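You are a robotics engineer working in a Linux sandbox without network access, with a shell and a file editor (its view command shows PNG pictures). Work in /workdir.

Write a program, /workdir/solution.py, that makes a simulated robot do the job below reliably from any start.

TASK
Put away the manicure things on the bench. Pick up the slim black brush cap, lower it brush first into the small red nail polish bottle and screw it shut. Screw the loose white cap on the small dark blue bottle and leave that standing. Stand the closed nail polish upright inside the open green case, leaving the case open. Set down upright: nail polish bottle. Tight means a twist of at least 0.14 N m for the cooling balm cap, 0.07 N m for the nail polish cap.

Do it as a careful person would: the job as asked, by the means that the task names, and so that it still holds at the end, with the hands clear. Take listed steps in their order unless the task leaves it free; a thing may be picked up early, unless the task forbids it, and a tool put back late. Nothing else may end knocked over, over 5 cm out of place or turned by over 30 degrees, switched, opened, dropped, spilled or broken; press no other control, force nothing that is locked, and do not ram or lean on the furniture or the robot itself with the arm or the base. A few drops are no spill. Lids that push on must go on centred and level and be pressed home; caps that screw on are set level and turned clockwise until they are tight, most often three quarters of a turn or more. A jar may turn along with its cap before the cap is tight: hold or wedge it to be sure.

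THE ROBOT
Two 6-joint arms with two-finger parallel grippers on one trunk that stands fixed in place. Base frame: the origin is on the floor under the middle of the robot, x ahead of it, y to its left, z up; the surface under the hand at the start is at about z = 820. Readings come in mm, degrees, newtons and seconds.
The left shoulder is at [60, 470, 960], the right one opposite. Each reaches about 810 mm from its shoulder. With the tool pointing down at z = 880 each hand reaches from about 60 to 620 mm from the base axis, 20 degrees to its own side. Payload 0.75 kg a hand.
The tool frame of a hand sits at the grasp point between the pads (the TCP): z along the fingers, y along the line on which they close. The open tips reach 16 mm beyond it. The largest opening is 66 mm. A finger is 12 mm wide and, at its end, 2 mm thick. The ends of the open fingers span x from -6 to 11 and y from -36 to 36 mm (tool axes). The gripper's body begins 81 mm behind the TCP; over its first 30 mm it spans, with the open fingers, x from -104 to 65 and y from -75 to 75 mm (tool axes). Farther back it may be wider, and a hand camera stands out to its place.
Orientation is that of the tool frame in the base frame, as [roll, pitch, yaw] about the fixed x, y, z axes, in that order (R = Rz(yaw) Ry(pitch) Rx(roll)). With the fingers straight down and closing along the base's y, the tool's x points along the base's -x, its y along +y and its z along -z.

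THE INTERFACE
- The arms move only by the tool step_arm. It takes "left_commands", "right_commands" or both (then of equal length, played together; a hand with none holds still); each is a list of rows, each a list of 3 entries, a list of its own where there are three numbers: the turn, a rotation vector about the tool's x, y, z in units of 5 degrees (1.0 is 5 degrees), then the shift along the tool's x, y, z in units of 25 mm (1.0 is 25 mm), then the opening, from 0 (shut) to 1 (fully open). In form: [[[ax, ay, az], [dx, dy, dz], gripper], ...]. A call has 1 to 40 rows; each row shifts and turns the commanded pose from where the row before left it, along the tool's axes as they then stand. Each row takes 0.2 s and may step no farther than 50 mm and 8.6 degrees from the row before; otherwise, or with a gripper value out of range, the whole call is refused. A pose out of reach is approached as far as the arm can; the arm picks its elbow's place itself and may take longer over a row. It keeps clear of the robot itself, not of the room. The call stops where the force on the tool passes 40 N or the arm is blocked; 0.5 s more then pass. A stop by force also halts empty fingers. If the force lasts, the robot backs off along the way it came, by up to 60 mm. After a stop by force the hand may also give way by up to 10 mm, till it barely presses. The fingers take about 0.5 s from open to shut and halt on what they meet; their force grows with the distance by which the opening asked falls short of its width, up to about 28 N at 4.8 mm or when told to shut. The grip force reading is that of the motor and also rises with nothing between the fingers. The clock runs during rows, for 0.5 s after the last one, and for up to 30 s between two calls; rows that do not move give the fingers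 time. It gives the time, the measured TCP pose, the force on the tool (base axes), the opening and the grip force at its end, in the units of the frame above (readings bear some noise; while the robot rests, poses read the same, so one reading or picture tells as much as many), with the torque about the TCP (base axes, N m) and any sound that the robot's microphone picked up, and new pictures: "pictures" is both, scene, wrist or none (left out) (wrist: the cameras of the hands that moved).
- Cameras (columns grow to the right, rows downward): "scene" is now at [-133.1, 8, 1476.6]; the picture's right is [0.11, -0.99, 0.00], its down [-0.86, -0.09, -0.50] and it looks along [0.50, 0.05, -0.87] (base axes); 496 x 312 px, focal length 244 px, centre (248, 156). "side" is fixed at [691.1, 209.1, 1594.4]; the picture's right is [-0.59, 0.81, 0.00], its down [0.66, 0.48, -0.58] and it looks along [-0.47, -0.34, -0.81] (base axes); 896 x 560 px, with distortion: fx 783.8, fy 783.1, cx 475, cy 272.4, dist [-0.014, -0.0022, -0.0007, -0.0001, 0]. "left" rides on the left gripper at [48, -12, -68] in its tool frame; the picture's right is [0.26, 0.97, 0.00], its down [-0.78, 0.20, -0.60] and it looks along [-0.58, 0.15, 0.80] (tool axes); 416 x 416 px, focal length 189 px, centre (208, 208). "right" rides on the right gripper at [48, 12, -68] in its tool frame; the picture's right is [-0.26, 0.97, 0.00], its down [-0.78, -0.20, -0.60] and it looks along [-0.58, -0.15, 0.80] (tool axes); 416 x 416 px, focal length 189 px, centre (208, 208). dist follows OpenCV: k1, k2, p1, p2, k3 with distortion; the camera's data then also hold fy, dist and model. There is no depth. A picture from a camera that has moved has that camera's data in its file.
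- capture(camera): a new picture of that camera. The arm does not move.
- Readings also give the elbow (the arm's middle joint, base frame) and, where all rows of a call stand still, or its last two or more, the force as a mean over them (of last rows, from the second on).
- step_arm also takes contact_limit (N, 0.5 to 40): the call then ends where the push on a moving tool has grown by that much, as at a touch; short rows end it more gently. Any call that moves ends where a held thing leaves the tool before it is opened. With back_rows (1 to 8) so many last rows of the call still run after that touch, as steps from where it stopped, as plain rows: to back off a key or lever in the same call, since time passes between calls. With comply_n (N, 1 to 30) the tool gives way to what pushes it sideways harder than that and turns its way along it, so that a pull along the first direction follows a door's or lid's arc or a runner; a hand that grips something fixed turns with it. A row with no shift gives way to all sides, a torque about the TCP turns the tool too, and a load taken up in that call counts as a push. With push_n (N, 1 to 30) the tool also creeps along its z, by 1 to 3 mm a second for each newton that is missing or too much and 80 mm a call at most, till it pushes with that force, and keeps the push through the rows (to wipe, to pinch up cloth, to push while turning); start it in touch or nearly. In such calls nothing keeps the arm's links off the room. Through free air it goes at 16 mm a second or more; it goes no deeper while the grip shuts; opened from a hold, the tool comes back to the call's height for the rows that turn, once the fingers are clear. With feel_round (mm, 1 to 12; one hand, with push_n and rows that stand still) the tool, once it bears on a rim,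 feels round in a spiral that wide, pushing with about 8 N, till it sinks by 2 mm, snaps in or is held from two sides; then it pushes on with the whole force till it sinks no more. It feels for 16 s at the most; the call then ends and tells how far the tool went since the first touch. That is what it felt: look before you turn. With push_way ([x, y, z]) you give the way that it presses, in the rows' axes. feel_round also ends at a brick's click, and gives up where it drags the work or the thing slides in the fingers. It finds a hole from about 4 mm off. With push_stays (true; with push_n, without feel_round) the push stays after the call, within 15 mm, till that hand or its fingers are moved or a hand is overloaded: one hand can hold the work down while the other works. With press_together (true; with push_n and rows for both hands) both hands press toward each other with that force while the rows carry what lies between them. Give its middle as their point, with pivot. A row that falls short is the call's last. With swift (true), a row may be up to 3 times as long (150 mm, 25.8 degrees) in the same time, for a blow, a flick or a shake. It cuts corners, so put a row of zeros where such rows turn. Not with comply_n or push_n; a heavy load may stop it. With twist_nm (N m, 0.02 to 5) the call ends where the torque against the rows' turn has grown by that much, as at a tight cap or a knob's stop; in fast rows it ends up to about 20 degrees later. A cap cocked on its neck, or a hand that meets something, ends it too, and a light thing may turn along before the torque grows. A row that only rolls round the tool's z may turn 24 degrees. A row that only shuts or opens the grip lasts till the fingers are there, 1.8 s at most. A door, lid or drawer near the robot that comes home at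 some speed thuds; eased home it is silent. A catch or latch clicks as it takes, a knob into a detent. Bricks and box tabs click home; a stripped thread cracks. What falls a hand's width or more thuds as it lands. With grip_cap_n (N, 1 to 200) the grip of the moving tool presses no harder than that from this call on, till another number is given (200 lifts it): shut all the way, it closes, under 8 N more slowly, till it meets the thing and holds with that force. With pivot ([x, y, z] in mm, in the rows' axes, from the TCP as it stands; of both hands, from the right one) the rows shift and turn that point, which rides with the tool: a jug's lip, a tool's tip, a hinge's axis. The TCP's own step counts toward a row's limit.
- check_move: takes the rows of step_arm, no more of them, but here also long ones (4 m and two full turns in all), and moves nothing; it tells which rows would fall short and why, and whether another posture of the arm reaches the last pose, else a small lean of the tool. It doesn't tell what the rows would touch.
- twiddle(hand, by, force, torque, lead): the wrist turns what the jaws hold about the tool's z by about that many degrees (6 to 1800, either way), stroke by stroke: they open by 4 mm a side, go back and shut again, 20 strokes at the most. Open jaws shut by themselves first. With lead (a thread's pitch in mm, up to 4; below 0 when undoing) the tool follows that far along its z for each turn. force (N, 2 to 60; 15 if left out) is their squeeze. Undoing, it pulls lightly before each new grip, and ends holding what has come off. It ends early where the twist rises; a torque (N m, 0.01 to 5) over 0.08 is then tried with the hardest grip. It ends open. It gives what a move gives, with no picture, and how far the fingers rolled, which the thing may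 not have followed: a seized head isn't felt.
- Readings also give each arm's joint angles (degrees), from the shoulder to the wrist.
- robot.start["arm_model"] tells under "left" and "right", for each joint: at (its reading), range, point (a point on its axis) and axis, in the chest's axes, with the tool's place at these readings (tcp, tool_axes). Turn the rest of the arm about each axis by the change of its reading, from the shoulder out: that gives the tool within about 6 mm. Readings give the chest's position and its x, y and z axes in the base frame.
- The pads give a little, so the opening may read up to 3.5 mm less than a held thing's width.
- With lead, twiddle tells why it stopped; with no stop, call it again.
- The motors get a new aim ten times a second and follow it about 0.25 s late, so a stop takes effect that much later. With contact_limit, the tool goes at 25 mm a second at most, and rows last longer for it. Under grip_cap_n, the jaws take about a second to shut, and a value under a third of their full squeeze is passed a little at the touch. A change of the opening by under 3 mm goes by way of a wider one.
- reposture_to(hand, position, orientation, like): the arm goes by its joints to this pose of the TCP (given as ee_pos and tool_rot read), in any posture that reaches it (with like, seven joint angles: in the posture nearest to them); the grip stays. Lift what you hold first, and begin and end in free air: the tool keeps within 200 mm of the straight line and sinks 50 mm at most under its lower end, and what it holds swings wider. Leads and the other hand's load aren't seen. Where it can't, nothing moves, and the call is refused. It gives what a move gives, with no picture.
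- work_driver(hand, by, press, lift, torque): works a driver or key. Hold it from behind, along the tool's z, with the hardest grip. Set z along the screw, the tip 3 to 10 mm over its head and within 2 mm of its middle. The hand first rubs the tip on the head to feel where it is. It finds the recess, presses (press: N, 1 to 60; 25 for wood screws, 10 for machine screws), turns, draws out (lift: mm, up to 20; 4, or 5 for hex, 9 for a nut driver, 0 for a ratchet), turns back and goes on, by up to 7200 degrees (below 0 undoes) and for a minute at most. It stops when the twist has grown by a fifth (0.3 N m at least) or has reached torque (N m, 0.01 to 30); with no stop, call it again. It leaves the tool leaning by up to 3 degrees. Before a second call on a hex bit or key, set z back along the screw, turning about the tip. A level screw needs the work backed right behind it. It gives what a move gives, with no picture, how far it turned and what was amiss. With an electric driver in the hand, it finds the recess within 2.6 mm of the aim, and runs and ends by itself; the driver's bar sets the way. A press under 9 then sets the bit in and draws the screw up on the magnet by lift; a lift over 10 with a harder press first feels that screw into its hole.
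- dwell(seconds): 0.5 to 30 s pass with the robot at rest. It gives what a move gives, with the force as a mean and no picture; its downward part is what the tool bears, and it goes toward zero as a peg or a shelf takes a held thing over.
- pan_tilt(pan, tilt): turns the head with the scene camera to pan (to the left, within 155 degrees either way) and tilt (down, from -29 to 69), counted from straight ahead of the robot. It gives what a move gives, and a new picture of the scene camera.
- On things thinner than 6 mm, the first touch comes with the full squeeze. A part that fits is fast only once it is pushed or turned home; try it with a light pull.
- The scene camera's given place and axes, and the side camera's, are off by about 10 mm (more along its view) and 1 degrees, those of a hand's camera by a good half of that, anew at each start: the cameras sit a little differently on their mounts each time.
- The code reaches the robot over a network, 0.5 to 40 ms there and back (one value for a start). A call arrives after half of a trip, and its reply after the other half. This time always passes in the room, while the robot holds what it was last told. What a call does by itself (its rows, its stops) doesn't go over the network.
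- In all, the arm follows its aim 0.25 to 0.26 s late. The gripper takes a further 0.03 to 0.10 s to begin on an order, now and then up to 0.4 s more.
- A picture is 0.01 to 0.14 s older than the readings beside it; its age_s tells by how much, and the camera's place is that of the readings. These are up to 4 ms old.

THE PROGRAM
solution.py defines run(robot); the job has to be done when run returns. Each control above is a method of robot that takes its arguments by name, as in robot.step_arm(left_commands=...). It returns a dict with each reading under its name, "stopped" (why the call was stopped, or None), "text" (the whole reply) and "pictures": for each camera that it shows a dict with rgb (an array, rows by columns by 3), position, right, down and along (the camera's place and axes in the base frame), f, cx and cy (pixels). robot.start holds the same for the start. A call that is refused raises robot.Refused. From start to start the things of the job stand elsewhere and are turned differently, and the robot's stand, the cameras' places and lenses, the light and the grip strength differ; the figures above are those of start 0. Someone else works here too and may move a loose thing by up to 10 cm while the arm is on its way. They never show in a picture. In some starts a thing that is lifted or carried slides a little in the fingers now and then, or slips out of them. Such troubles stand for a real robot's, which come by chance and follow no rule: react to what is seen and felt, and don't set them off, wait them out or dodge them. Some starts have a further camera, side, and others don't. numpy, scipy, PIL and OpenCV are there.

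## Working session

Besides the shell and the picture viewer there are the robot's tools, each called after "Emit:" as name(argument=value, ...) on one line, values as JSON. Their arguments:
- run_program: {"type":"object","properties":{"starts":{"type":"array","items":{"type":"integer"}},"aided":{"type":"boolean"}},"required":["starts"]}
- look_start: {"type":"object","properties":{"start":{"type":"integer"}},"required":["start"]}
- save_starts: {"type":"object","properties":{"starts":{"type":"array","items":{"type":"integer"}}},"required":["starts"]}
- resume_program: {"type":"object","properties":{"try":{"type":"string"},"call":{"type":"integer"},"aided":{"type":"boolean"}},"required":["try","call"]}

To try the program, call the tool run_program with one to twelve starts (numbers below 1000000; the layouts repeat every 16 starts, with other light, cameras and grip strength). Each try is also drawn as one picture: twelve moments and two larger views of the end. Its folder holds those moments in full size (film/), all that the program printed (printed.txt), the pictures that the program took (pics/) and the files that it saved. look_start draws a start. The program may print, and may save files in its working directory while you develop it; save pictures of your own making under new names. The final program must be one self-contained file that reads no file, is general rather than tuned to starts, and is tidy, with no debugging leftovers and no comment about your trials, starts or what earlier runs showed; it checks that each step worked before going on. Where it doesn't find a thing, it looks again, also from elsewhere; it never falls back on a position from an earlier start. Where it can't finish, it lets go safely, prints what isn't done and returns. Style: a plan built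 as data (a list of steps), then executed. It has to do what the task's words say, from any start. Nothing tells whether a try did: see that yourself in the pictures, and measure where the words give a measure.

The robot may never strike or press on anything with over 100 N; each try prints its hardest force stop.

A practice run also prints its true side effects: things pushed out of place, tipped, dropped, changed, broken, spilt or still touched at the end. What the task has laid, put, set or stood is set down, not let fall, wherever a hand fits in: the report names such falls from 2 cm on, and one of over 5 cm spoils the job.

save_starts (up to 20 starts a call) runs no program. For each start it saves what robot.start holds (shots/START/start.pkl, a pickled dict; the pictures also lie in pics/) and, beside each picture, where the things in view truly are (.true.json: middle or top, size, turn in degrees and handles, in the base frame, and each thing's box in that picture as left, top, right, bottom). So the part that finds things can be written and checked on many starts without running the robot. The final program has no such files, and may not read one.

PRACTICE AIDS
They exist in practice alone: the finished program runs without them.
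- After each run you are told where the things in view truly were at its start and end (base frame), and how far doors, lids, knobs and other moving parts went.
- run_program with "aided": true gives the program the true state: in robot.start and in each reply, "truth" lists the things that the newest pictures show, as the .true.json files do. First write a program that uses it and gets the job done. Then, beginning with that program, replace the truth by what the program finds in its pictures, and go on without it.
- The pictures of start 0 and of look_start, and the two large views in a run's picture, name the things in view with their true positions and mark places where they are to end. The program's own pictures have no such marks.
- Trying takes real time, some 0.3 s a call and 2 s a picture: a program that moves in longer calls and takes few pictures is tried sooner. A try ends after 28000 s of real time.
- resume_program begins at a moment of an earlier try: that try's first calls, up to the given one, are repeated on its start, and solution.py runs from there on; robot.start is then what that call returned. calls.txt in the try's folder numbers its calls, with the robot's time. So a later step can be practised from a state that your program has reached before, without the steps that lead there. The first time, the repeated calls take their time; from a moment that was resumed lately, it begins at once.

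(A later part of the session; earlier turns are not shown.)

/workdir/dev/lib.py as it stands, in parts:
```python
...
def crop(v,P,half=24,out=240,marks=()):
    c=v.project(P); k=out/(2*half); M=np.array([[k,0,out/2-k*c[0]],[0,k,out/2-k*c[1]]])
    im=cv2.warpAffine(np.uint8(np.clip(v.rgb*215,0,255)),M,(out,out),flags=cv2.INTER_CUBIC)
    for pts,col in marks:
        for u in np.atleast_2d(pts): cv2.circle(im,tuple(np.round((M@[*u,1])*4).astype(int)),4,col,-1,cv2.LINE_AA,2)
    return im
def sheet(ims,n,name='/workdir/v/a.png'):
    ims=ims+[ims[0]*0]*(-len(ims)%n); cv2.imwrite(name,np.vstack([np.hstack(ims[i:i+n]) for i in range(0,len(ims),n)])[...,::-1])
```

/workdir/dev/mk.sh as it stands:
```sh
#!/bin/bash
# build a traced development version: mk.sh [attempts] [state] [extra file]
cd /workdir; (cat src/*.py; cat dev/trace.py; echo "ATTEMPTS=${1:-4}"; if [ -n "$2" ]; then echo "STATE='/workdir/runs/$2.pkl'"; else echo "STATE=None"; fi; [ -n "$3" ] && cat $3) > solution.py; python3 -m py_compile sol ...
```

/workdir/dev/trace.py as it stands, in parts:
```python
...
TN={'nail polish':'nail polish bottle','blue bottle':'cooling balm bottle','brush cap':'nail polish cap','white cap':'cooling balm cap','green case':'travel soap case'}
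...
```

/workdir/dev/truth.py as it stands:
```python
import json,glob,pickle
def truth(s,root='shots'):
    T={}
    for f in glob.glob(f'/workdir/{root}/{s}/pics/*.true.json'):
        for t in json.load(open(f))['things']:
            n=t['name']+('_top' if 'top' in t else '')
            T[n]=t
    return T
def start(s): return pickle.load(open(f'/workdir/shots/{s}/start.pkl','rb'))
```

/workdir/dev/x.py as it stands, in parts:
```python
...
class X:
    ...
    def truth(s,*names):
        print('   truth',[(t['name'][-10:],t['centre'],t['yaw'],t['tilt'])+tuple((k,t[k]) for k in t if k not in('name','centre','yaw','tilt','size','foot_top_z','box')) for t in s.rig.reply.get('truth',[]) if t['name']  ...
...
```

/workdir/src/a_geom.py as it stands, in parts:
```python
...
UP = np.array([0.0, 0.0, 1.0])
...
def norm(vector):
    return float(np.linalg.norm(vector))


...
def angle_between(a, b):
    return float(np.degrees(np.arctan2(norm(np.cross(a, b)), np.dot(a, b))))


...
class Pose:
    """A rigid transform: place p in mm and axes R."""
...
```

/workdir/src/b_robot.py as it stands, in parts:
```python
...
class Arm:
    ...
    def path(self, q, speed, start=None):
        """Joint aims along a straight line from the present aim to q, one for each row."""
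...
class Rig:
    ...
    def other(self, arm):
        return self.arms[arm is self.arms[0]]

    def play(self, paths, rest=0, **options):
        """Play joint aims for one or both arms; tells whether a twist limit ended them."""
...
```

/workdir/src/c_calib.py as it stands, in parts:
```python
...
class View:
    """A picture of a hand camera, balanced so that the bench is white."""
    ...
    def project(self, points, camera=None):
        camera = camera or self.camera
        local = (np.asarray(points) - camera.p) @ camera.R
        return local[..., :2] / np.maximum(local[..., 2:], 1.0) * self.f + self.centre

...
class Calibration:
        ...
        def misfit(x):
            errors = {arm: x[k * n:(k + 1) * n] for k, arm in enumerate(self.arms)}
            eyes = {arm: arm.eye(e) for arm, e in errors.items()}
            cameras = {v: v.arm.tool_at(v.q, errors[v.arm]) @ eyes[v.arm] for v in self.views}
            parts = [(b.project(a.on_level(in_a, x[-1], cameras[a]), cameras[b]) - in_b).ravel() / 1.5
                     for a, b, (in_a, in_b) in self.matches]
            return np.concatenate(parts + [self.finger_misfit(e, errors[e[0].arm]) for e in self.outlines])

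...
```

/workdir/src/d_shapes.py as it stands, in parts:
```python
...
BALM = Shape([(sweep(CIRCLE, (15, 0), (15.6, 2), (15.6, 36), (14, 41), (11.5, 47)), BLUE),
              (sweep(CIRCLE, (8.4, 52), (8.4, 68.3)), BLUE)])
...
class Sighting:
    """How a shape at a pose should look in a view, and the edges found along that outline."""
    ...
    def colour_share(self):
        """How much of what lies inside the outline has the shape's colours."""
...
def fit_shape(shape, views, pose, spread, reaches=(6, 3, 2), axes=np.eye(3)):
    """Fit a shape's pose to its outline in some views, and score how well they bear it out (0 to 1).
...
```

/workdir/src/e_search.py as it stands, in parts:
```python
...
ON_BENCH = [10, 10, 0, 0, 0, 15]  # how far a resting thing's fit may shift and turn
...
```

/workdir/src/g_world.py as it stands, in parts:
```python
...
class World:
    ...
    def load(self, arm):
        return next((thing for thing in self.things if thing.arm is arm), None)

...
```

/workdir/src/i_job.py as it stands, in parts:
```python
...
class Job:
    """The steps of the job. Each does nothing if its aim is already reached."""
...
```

View /workdir/start0/pics/000_side.png

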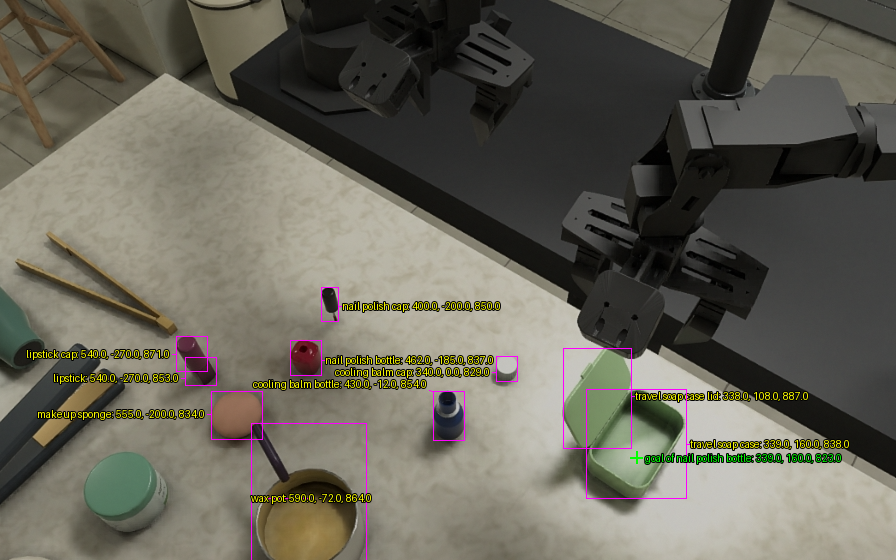

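```bash
cd /workdir; cat runs/016_start1/printed.txt | cut -c1-300 | tail -12; for s in 015_start0 016_start1 016_start2 016_start3 016_start4; do echo $s; grep -E "twist|STOP|== (tigh|screw)" runs/$s/log.txt | sed -E 's/\[[0-9]+ [0-9]+s\] +//; s/\[[^]]*\] q6/q6/; s/F\[[^]]*\]//' | awk '{ if ($1=="twist" && $2=="4") printf "%s/%s ", $9, substr($6,2); else print "\n" $0}' | cut -c1-420; done
```

```text
[281 465s] TROUBLE the white cap did not get tight
[282 472s] TROUBLE the hand can't bring the blue bottle to its place
[282 472s] TROUBLE the hand can't bring the blue bottle to its place
[282 472s] TROUBLE the hand can't bring the blue bottle to its place
[282 472s] TROUBLE the hand can't bring the blue bottle to its place
[282 472s] TROUBLE the hand can't bring the blue bottle to its place
015_start0

== screw the brush cap on

twist 332 r q6 166  w13.8 T 0.10

== tighten the brush cap

== screw the white cap on

twist 326 r q6 166  w21.8 T 0.06

== tighten the white cap

STOP stopped in row 10 (right hand): the torque grew by the amount asked; the commanded pose is now the measured one

STOP stopped in row 4 (right hand): the torque grew by the amount asked; the commanded pose is now the measured one

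STOP stopped in row 4 (right hand): the torque grew by the amount asked; the commanded pose is now the measured one

STOP stopped in row 4 (right hand): the held thing left the tool; the commanded pose is now the measured one

== screw the brush cap on

== tighten the brush cap

== screw the white cap on

== tighten the white cap
016_start1

== screw the brush cap on

twist 334 r q6 166  w14.2 False T 0.04 123.0 -90.0

== tighten the brush cap

twist 100 r q6 -53  w13.8 False T 0.12 7.0 -90.0
0.07/13.9 0.14/14.2 0.24/14.1 0.24/13.7 0.16/13.7 0.25/14.2 0.29/14.2 0.13/13.9 0.23/13.9 0.18/14.2 
twist 100 r q6 87  w14.1 False T 0.29 6.0 -90.0
0.11/13.6 0.21/13.7 0.12/13.7 0.12/13.7 0.22/13.6 0.09/13.6 0.07/13.7 0.12/13.7 0.13/13.7 0.27/13.6 
twist 39 r q6 166  w13.6 False T 0.08 6.0 -90.0

twist 100 r q6 -56  w14.0 False T 0.08 6.0 -90.0
0.15/14.0 0.18/13.9 0.24/13.9 0.17/14.1 0.26/14.0 0.14/14.0 0.20/14.1 0.16/14.1 0.20/14.2 0.30/14.2 
twist 100 r q6 83  w14.1 False T 0.21 6.0 -90.0
0.16/14.2 0.14/14.2 0.16/14.1 0.13/14.1 0.16/14.2 0.26/14.2 0.19/14.2 0.14/14.1 0.09/14.1 0.17/14.2 
twist 43 r q6 166  w14.2 False T 0.19 6.0 -90.0

twist 100 r q6 -64  w14.2 False T 0.32 5.0 -90.0
0.29/13.6 0.27/14.0 0.28/14.0 0.30/14.0 0.30/13.7 0.24/13.7 0.20/13.8 0.22/13.8 0.19/13.8 0.21/13.7 
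== screw the white cap on

twist 336 l q6 -166  w22.1 False T 0.04 19.0 -131.0

== tighten the white cap

twist 100 l q6 38  w19.0 False T 0.09 19.0 177.0
0.13/18.1 0.33/17.6 0.24/17.0 0.25/16.1 0.22/15.4 0.25/14.5 0.10/13.1 0.17/11.8 
STOP stopped in row 3 (left hand): the held thing left the tool; the commanded pose is now the measured one
0.08/0.0 
== screw the brush cap on

== tighten the brush cap

== screw the brush cap on

== tighten the brush cap

== screw the brush cap on

== tighten the brush cap

== screw the brush cap on

== tighten the brush cap

== screw the brush cap on

== tighten the brush cap
016_start2

== screw the brush cap on

twist 334 r q6 166  w14.1 False T 0.03 119.0 -90.0

== tighten the brush cap

twist 100 r q6 -14  w14.1 False T 0.11 -6.0 -90.0
0.09/14.1 0.13/13.6 0.09/13.7 0.09/14.1 0.05/14.1 0.13/14.1 0.34/13.6 0.16/13.6 0.13/14.0 0.33/14.0 
twist 100 r q6 126  w13.9 False T 0.08 -6.0 -90.0
0.15/14.0 0.15/14.0 0.17/13.9 0.12/14.0 0.31/14.0 0.36/14.0 0.16/14.0 0.21/13.6 0.27/13.5 
twist 100 r q6 -57  w13.7 False T 0.33 -5.0 -90.0
0.26/13.6 0.16/13.6 0.21/13.3 0.36/13.2 0.24/13.3 0.19/12.8 0.29/12.6 0.18/12.5 0.17/12.3 0.17/11.7 
== screw the brush cap on

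== tighten the brush cap

== screw the brush cap on

== tighten the brush cap

== screw the brush cap on

== tighten the brush cap

== screw the white cap on

twist 337 r q6 166  w21.8 False T 0.10 26.0 100.0

== screw the brush cap on

== tighten the brush cap

STOP stopped in row 31 (right hand): the force on the tool passed its limit at 40 N (the readings are from after the stop); the commanded pose is now the m

== screw the brush cap on

== tighten the brush cap
016_start3

== screw the brush cap on

twist 321 r q6 166  w14.4 False T 0.07 131.0 -90.0

== tighten the brush cap

twist 100 r q6 -55  w13.6 False T 0.29 17.0 -90.0
0.24/13.7 0.19/13.7 0.33/13.6 0.29/13.6 0.26/13.7 0.13/13.7 0.34/13.7 0.28/13.6 0.04/13.8 0.27/13.8 
twist 100 r q6 85  w13.7 False T 0.13 17.0 -90.0
0.27/13.7 0.26/13.8 0.33/13.8 0.31/13.7 0.32/14.0 0.28/14.1 0.11/14.1 0.37/14.1 0.28/14.0 0.27/14.0 
== screw the brush cap on

== tighten the brush cap

== screw the brush cap on

== tighten the brush cap

== screw the brush cap on

== tighten the brush cap

== screw the brush cap on

== tighten the brush cap

== screw the brush cap on

== tighten the brush cap
016_start4

== screw the brush cap on

twist 335 r q6 166  w14.1 False T 0.12 120.0 -90.0

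== tighten the brush cap

twist 100 r q6 -58  w14.4 False T 0.25 13.0 -90.0
0.30/14.1 0.19/14.1 0.01/14.2 0.30/14.5 0.37/14.5 0.12/14.7 0.32/14.7 0.36/14.8 0.37/14.8 0.21/14.8 
twist 100 r q6 81  w14.2 False T 0.17 5.0 -90.0
0.33/14.2 0.32/14.1 0.20/14.2 0.33/14.2 0.31/14.2 0.34/14.1 0.26/14.1 0.20/14.3 0.28/14.3 0.35/14.3 
== screw the white cap on

twist 328 r q6 166  w22.1 False T 0.06 -179.0 11.0

== tighten the white cap

twist 100 r q6 -62  w19.5 False T 0.30 -179.0 -101.0
0.37/19.5 0.32/19.1 0.14/18.3 0.32/17.9 0.36/17.1 0.25/16.4 0.25/15.6 0.32/14.6 0.23/13.4 0.15/12.0 
STOP stopped in row 5 (right hand): the held thing left the tool; the commanded pose is now the measured one

twist 100 r q6 -11  w0.0 None T -0.12 -179.0 -100.0

== screw the brush cap on

== tighten the brush cap

== screw the brush cap on

== tighten the brush cap

== screw the brush cap on

== tighten the brush cap

== screw the brush cap on

== tighten the brush cap

== screw the brush cap on

== tighten the brush cap
```

```bash
cd /workdir; ls runs/016_start4/*.pkl; cat > dev/e12.py <<'EOF'
def tt(self,bottle,arm):
    P=G['P']; out=[]; w0=arm.width; r0=arm.roll; p0=arm.pose
    cap=TN[bottle.cap.name]; bo=TN[bottle.name]
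    for i in range(60):
        self.rig.play({arm:[arm.aim+[0,0,0,0,0,arm.chain.sense*2.0]]},0)
        h=self.rig.other(arm)
        out.append('%.0f:%.2f/%.1f/%s,%s'%(arm.roll-r0,arm.torque,arm.width,P.truth[cap].get('yaw'),P.truth[bo].get('yaw')))
        if arm.width<w0-1.5: break
    print(' '.join(out).replace('.0,',',').replace('.0 ',' ').replace(':0.',':.'))
    print(P.truth[cap]); raise SystemExit
Job.turn_tight=tt
_run=run
def run(robot):
    try: _run(robot)
    except SystemExit: pass
EOF
dev/mk.sh 1 016_start1/state_234 dev/e12.py
```

```text
runs/016_start4/cases.pkl
runs/016_start4/state_132.pkl
runs/016_start4/state_141.pkl
runs/016_start4/state_174.pkl
runs/016_start4/state_180.pkl
runs/016_start4/state_235.pkl
runs/016_start4/state_236.pkl
runs/016_start4/state_24.pkl
runs/016_start4/state_49.pkl
runs/016_start4/state_83.pkl
runs/016_start4/state_89.pkl
```

Emit:
resume_program(try="016_start1", call=234, aided=true)

```text
start 1: the program ran to its end; ended at 460 s after 68 calls; force stops 0; side effects: blue vial tipped; blue vial was pushed out of place; blue vial is still touched; blue vial/cap is still touched; picture: runs/017_start1/film.png
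truly, at the start (base frame, mm): nail polish bottle middle [363.0, -170.0, 837.0], turned -97.0 degrees; cooling balm bottle middle [465.0, 43.0, 854.0], turned 151.0 degrees; travel soap case top [366.0, 170.0, 823.0], turned 77.0 degrees; travel soap case lid middle [315.0, 181.0, 887.0], turned to 120.0 degrees (shut 0.0, open 140.0); travel soap case middle [366.0, 170.0, 838.0], turned 77.0 degrees; cooling balm cap middle [390.0, 0.0, 829.0], turned -90.0 degrees; nail polish cap middle [450.0, -200.0, 850.0], turned -90.0 degrees; hand soap pump middle [604.0, 250.0, 975.0], slid to -0.0 (shut 0.0, open 12.0); hand soap bottle middle [615.0, 250.0, 886.0], turned -90.0 degrees; lipstick cap middle [590.0, -270.0, 871.0], turned -90.0 degrees; mouthwash cap middle [605.0, 370.0, 982.0], turned -90.0 degrees; wax pot middle [640.0, -72.0, 864.0], turned -110.0 degrees; lipstick middle [590.0, -270.0, 853.0], turned -90.0 degrees; gel nail tip middle [690.0, 117.0, 849.0], turned -90.0 degrees; gel nail tip middle [690.0, 136.0, 849.0], turned -90.0 degrees; gel nail tip middle [690.0, 155.0, 849.0], turned -90.0 degrees
truly, at the end (base frame, mm): nail polish bottle middle [320.0, -19.0, 837.0], turned 12.0 degrees; cooling balm bottle middle [369.0, -36.0, 927.0], turned 22.0 degrees; travel soap case top [366.0, 170.0, 823.0], turned 77.0 degrees; cooling balm cap middle [368.0, -16.0, 948.0], turned 178.0 degrees; nail polish cap middle [320.0, -19.0, 858.0], turned 19.0 degrees; travel soap case lid middle [315.0, 181.0, 887.0], turned to 120.0 degrees (shut 0.0, open 140.0); travel soap case middle [366.0, 170.0, 838.0], turned 77.0 degrees; wax pot middle [640.0, -72.0, 864.0], turned -110.0 degrees; middle bench drawer middle [510.0, 149.0, 669.0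], slid to 0.0 (shut 0.0, open 400.0); hand soap pump middle [604.0, 250.0, 975.0], slid to -0.0 (shut 0.0, open 12.0); gel nail tip middle [690.0, 117.0, 849.0], turned -90.0 degrees; hand soap bottle middle [615.0, 250.0, 886.0], turned -90.0 degrees; gel nail tip middle [690.0, 136.0, 849.0], turned -90.0 degrees; gel nail tip middle [690.0, 155.0, 849.0], turned -90.0 degrees; nail tip stand middle [690.0, 155.0, 833.0], turned -90.0 degrees; gel nail tip middle [690.0, 174.0, 849.0], turned -90.0 degrees
truly, parts that move: travel soap case lid turns from 0 (shut) to 140 (open) degrees: 120 at the start, 120 to 120 on the way, 120 at the end; hand soap pump slides from 0 (shut) to 12 (open) mm: -0 at the start, -0 to -0 on the way, -0 at the end; sprung arm of the tongs turns from 0 (shut) to 12 (open) degrees: 12 at the start, 12 to 12 on the way, 12 at the end; middle bench drawer slides from 0 (shut) to 400 (open) mm: 0 at the start, 0 to 0 on the way, 0 at the end; toothbrush key slides from 0 (shut) to 3 (open) mm: -0 at the start, -0 to -0 on the way, -0 at the end; right bench drawer slides from 0 (shut) to 400 (open) mm: 0 at the start, 0 to 0 on the way, 0 at the end
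1:.24/22.2/-162,26 2:.26/22.2/-163,26 4:.15/22.2/-165,26 6:.20/22.2/-166,26 8:.21/22.2/-167,26 11:.26/22.2/-169,27 12:.37/22.2/-170,27 14:.30/22.2/-171,27 16:.31/22.2/-173,27 18:.26/22.2/-174,26 20:.32/22.2/-175,26 22:.25/22.2/-176,26 24:.32/22.2/-178,26 26:.28/22.2/-178,26 28:.21/22.3/-179,25 30:.25/22.3/-179,25 33:.25/22.3/-180,25 34:.41/22.3/-180,25 37:.18/22.2/180,25 39:.21/22.2/180,25 40:.34/22.1/180,25 43:.23/22.2/179,25 44:.51/22.2/179,25 47:.26/22.2/179,25 48:.51/22.3/179,25 50:.32/22.3/179,25 51:.59/22.3/178,24 55:.29/22.6/178,24 56:.58/22.6/178,24 58:.50/22.6/178,24 59:.50/22.7/178,24 63:.23/22.9/178,24 64:.43/22.9/178,24 67:.21/23.2/178,24 69:.13/23.2/178,24 70:.34/22.8/178,24 73:.22/22.8/178,24 74:.44/22.8/178,24 76:.26/22.8/178,24 78:.53/23.2/178,24 79:.58/23.2/178,24 82:.53/23.3/178,24 83:.46/23.4/178,23 87:.36/23.1/178,23 88:.44/23.1/178,23 90:.34/22.8/178,23 93:.14/22.7/178,23 94:.38/22.6/178,23 97:.16/22.6/178,23 98:.42/22.7/178,22 101:.19/22.7/178,22 103:.20/22.2/178,22 104:.22/21.7/178,22 107:.14/21.5/178,22 109:.28/21.1/178,22 111:.21/20.3/178,22.0
{'name': 'cooling balm cap', 'centre': [368.0, -16.0, 948.0], 'size': [23.0, 23.0, 18.0], 'yaw': 178.0, 'tilt': 42, 'foot_top_z': [933.0, 964.0]}
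```

```bash
cd /workdir; cat > dev/e13.py <<'EOF'
def steps(self,arm,n,bottle=None):
    P=G['P']; out=[]; w0=arm.width; r0=arm.roll
    for i in range(n):
        self.rig.play({arm:[arm.aim+[0,0,0,0,0,arm.chain.sense*2.0]]},0)
        s='%.0f'%(100*arm.torque)
        if bottle and i%4==3: s+='(%.1f %.0f,%.0f)'%(arm.width,P.truth[TN[bottle.cap.name]]['yaw'],P.truth[TN[bottle.name]]['yaw'])
        out.append(s)
        if arm.width<w0-1.5: break
    print(' '.join(out))
_pm=Job.plan_meeting
def pm(self,bottle):
    arm=bottle.arm
    self.rig.play({arm:arm.path(arm.aim-[0,0,0,0,0,arm.chain.sense*60],100)},1)
    steps(self,arm,25)
    return _pm(self,bottle)
Job.plan_meeting=pm
def tt(self,bottle,arm):
    steps(self,arm,44,bottle); raise SystemExit
Job.turn_tight=tt
_run=run
def run(robot):
    try: _run(robot)
    except SystemExit: pass
EOF
dev/mk.sh 1 016_start1/state_68 dev/e13.py
```

```text
(no output)
```

Emit:
resume_program(try="016_start1", call=68, aided=true)

```text
start 1: the program ran to its end; ended at 181 s after 93 calls; force stops 0; side effects: bench polish tipped; bench polish is still touched; bench polish/cap is still touched; picture: runs/018_start1/film.png
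truly, at the start (base frame, mm): nail polish bottle middle [363.0, -170.0, 837.0], turned -97.0 degrees; cooling balm bottle middle [465.0, 43.0, 854.0], turned 151.0 degrees; travel soap case top [366.0, 170.0, 823.0], turned 77.0 degrees; travel soap case lid middle [315.0, 181.0, 887.0], turned to 120.0 degrees (shut 0.0, open 140.0); travel soap case middle [366.0, 170.0, 838.0], turned 77.0 degrees; cooling balm cap middle [390.0, 0.0, 829.0], turned -90.0 degrees; nail polish cap middle [450.0, -200.0, 850.0], turned -90.0 degrees; hand soap pump middle [604.0, 250.0, 975.0], slid to -0.0 (shut 0.0, open 12.0); hand soap bottle middle [615.0, 250.0, 886.0], turned -90.0 degrees; lipstick cap middle [590.0, -270.0, 871.0], turned -90.0 degrees; mouthwash cap middle [605.0, 370.0, 982.0], turned -90.0 degrees; wax pot middle [640.0, -72.0, 864.0], turned -110.0 degrees; lipstick middle [590.0, -270.0, 853.0], turned -90.0 degrees; gel nail tip middle [690.0, 117.0, 849.0], turned -90.0 degrees; gel nail tip middle [690.0, 136.0, 849.0], turned -90.0 degrees; gel nail tip middle [690.0, 155.0, 849.0], turned -90.0 degrees
truly, at the end (base frame, mm): nail polish bottle middle [364.0, -54.0, 891.0], turned 2.0 degrees; cooling balm bottle middle [465.0, 43.0, 854.0], turned 151.0 degrees; travel soap case top [366.0, 170.0, 823.0], turned 77.0 degrees; nail polish cap middle [364.0, -67.0, 907.0], turned 8.0 degrees; cooling balm cap middle [390.0, 0.0, 829.0], turned -90.0 degrees; travel soap case middle [366.0, 170.0, 838.0], turned 77.0 degrees; travel soap case lid middle [315.0, 181.0, 887.0], turned to 120.0 degrees (shut 0.0, open 140.0); wax pot middle [640.0, -72.0, 864.0], turned -110.0 degrees; middle bench drawer middle [510.0, 149.0, 669.0], slid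 to 0.0 (shut 0.0, open 400.0); gel nail tip middle [690.0, 117.0, 849.0], turned -90.0 degrees; gel nail tip middle [690.0, 136.0, 849.0], turned -90.0 degrees; gel nail tip middle [690.0, 155.0, 849.0], turned -90.0 degrees; nail tip stand middle [690.0, 155.0, 833.0], turned -90.0 degrees; hand soap bottle middle [615.0, 250.0, 886.0], turned -90.0 degrees; hand soap pump middle [604.0, 250.0, 975.0], slid to -0.0 (shut 0.0, open 12.0); face cream lid middle [730.0, -220.0, 866.0], turned -90.0 degrees
truly, parts that move: travel soap case lid turns from 0 (shut) to 140 (open) degrees: 120 at the start, 120 to 120 on the way, 120 at the end; hand soap pump slides from 0 (shut) to 12 (open) mm: -0 at the start, -0 to -0 on the way, -0 at the end; sprung arm of the tongs turns from 0 (shut) to 12 (open) degrees: 12 at the start, 12 to 12 on the way, 12 at the end; middle bench drawer slides from 0 (shut) to 400 (open) mm: 0 at the start, 0 to 0 on the way, 0 at the end; toothbrush key slides from 0 (shut) to 3 (open) mm: -0 at the start, -0 to -0 on the way, -0 at the end; right bench drawer slides from 0 (shut) to 400 (open) mm: 0 at the start, 0 to 0 on the way, 0 at the end
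7 3 4 5 2 6 -3 6 -3 8 10 2 5 5 -2 8 8 1 -0 1 2 -2 4 1 4
15 9 5 9(13.9 14,2) 9 10 10 10(13.8 10,2) 15 18 14 13(13.7 8,2) 10 15 14 22(13.9 8,2) 18 26 28 27(13.8 8,2) 30 18 19 20(13.7 8,2) 24 21 27 26(13.9 8,2) 22 32 19 24(13.8 8,2) 23 28 23 29(13.9 8,2) 26 32 31 26(13.7 8,2) 15 19 23 23(13.9 8,2)
```

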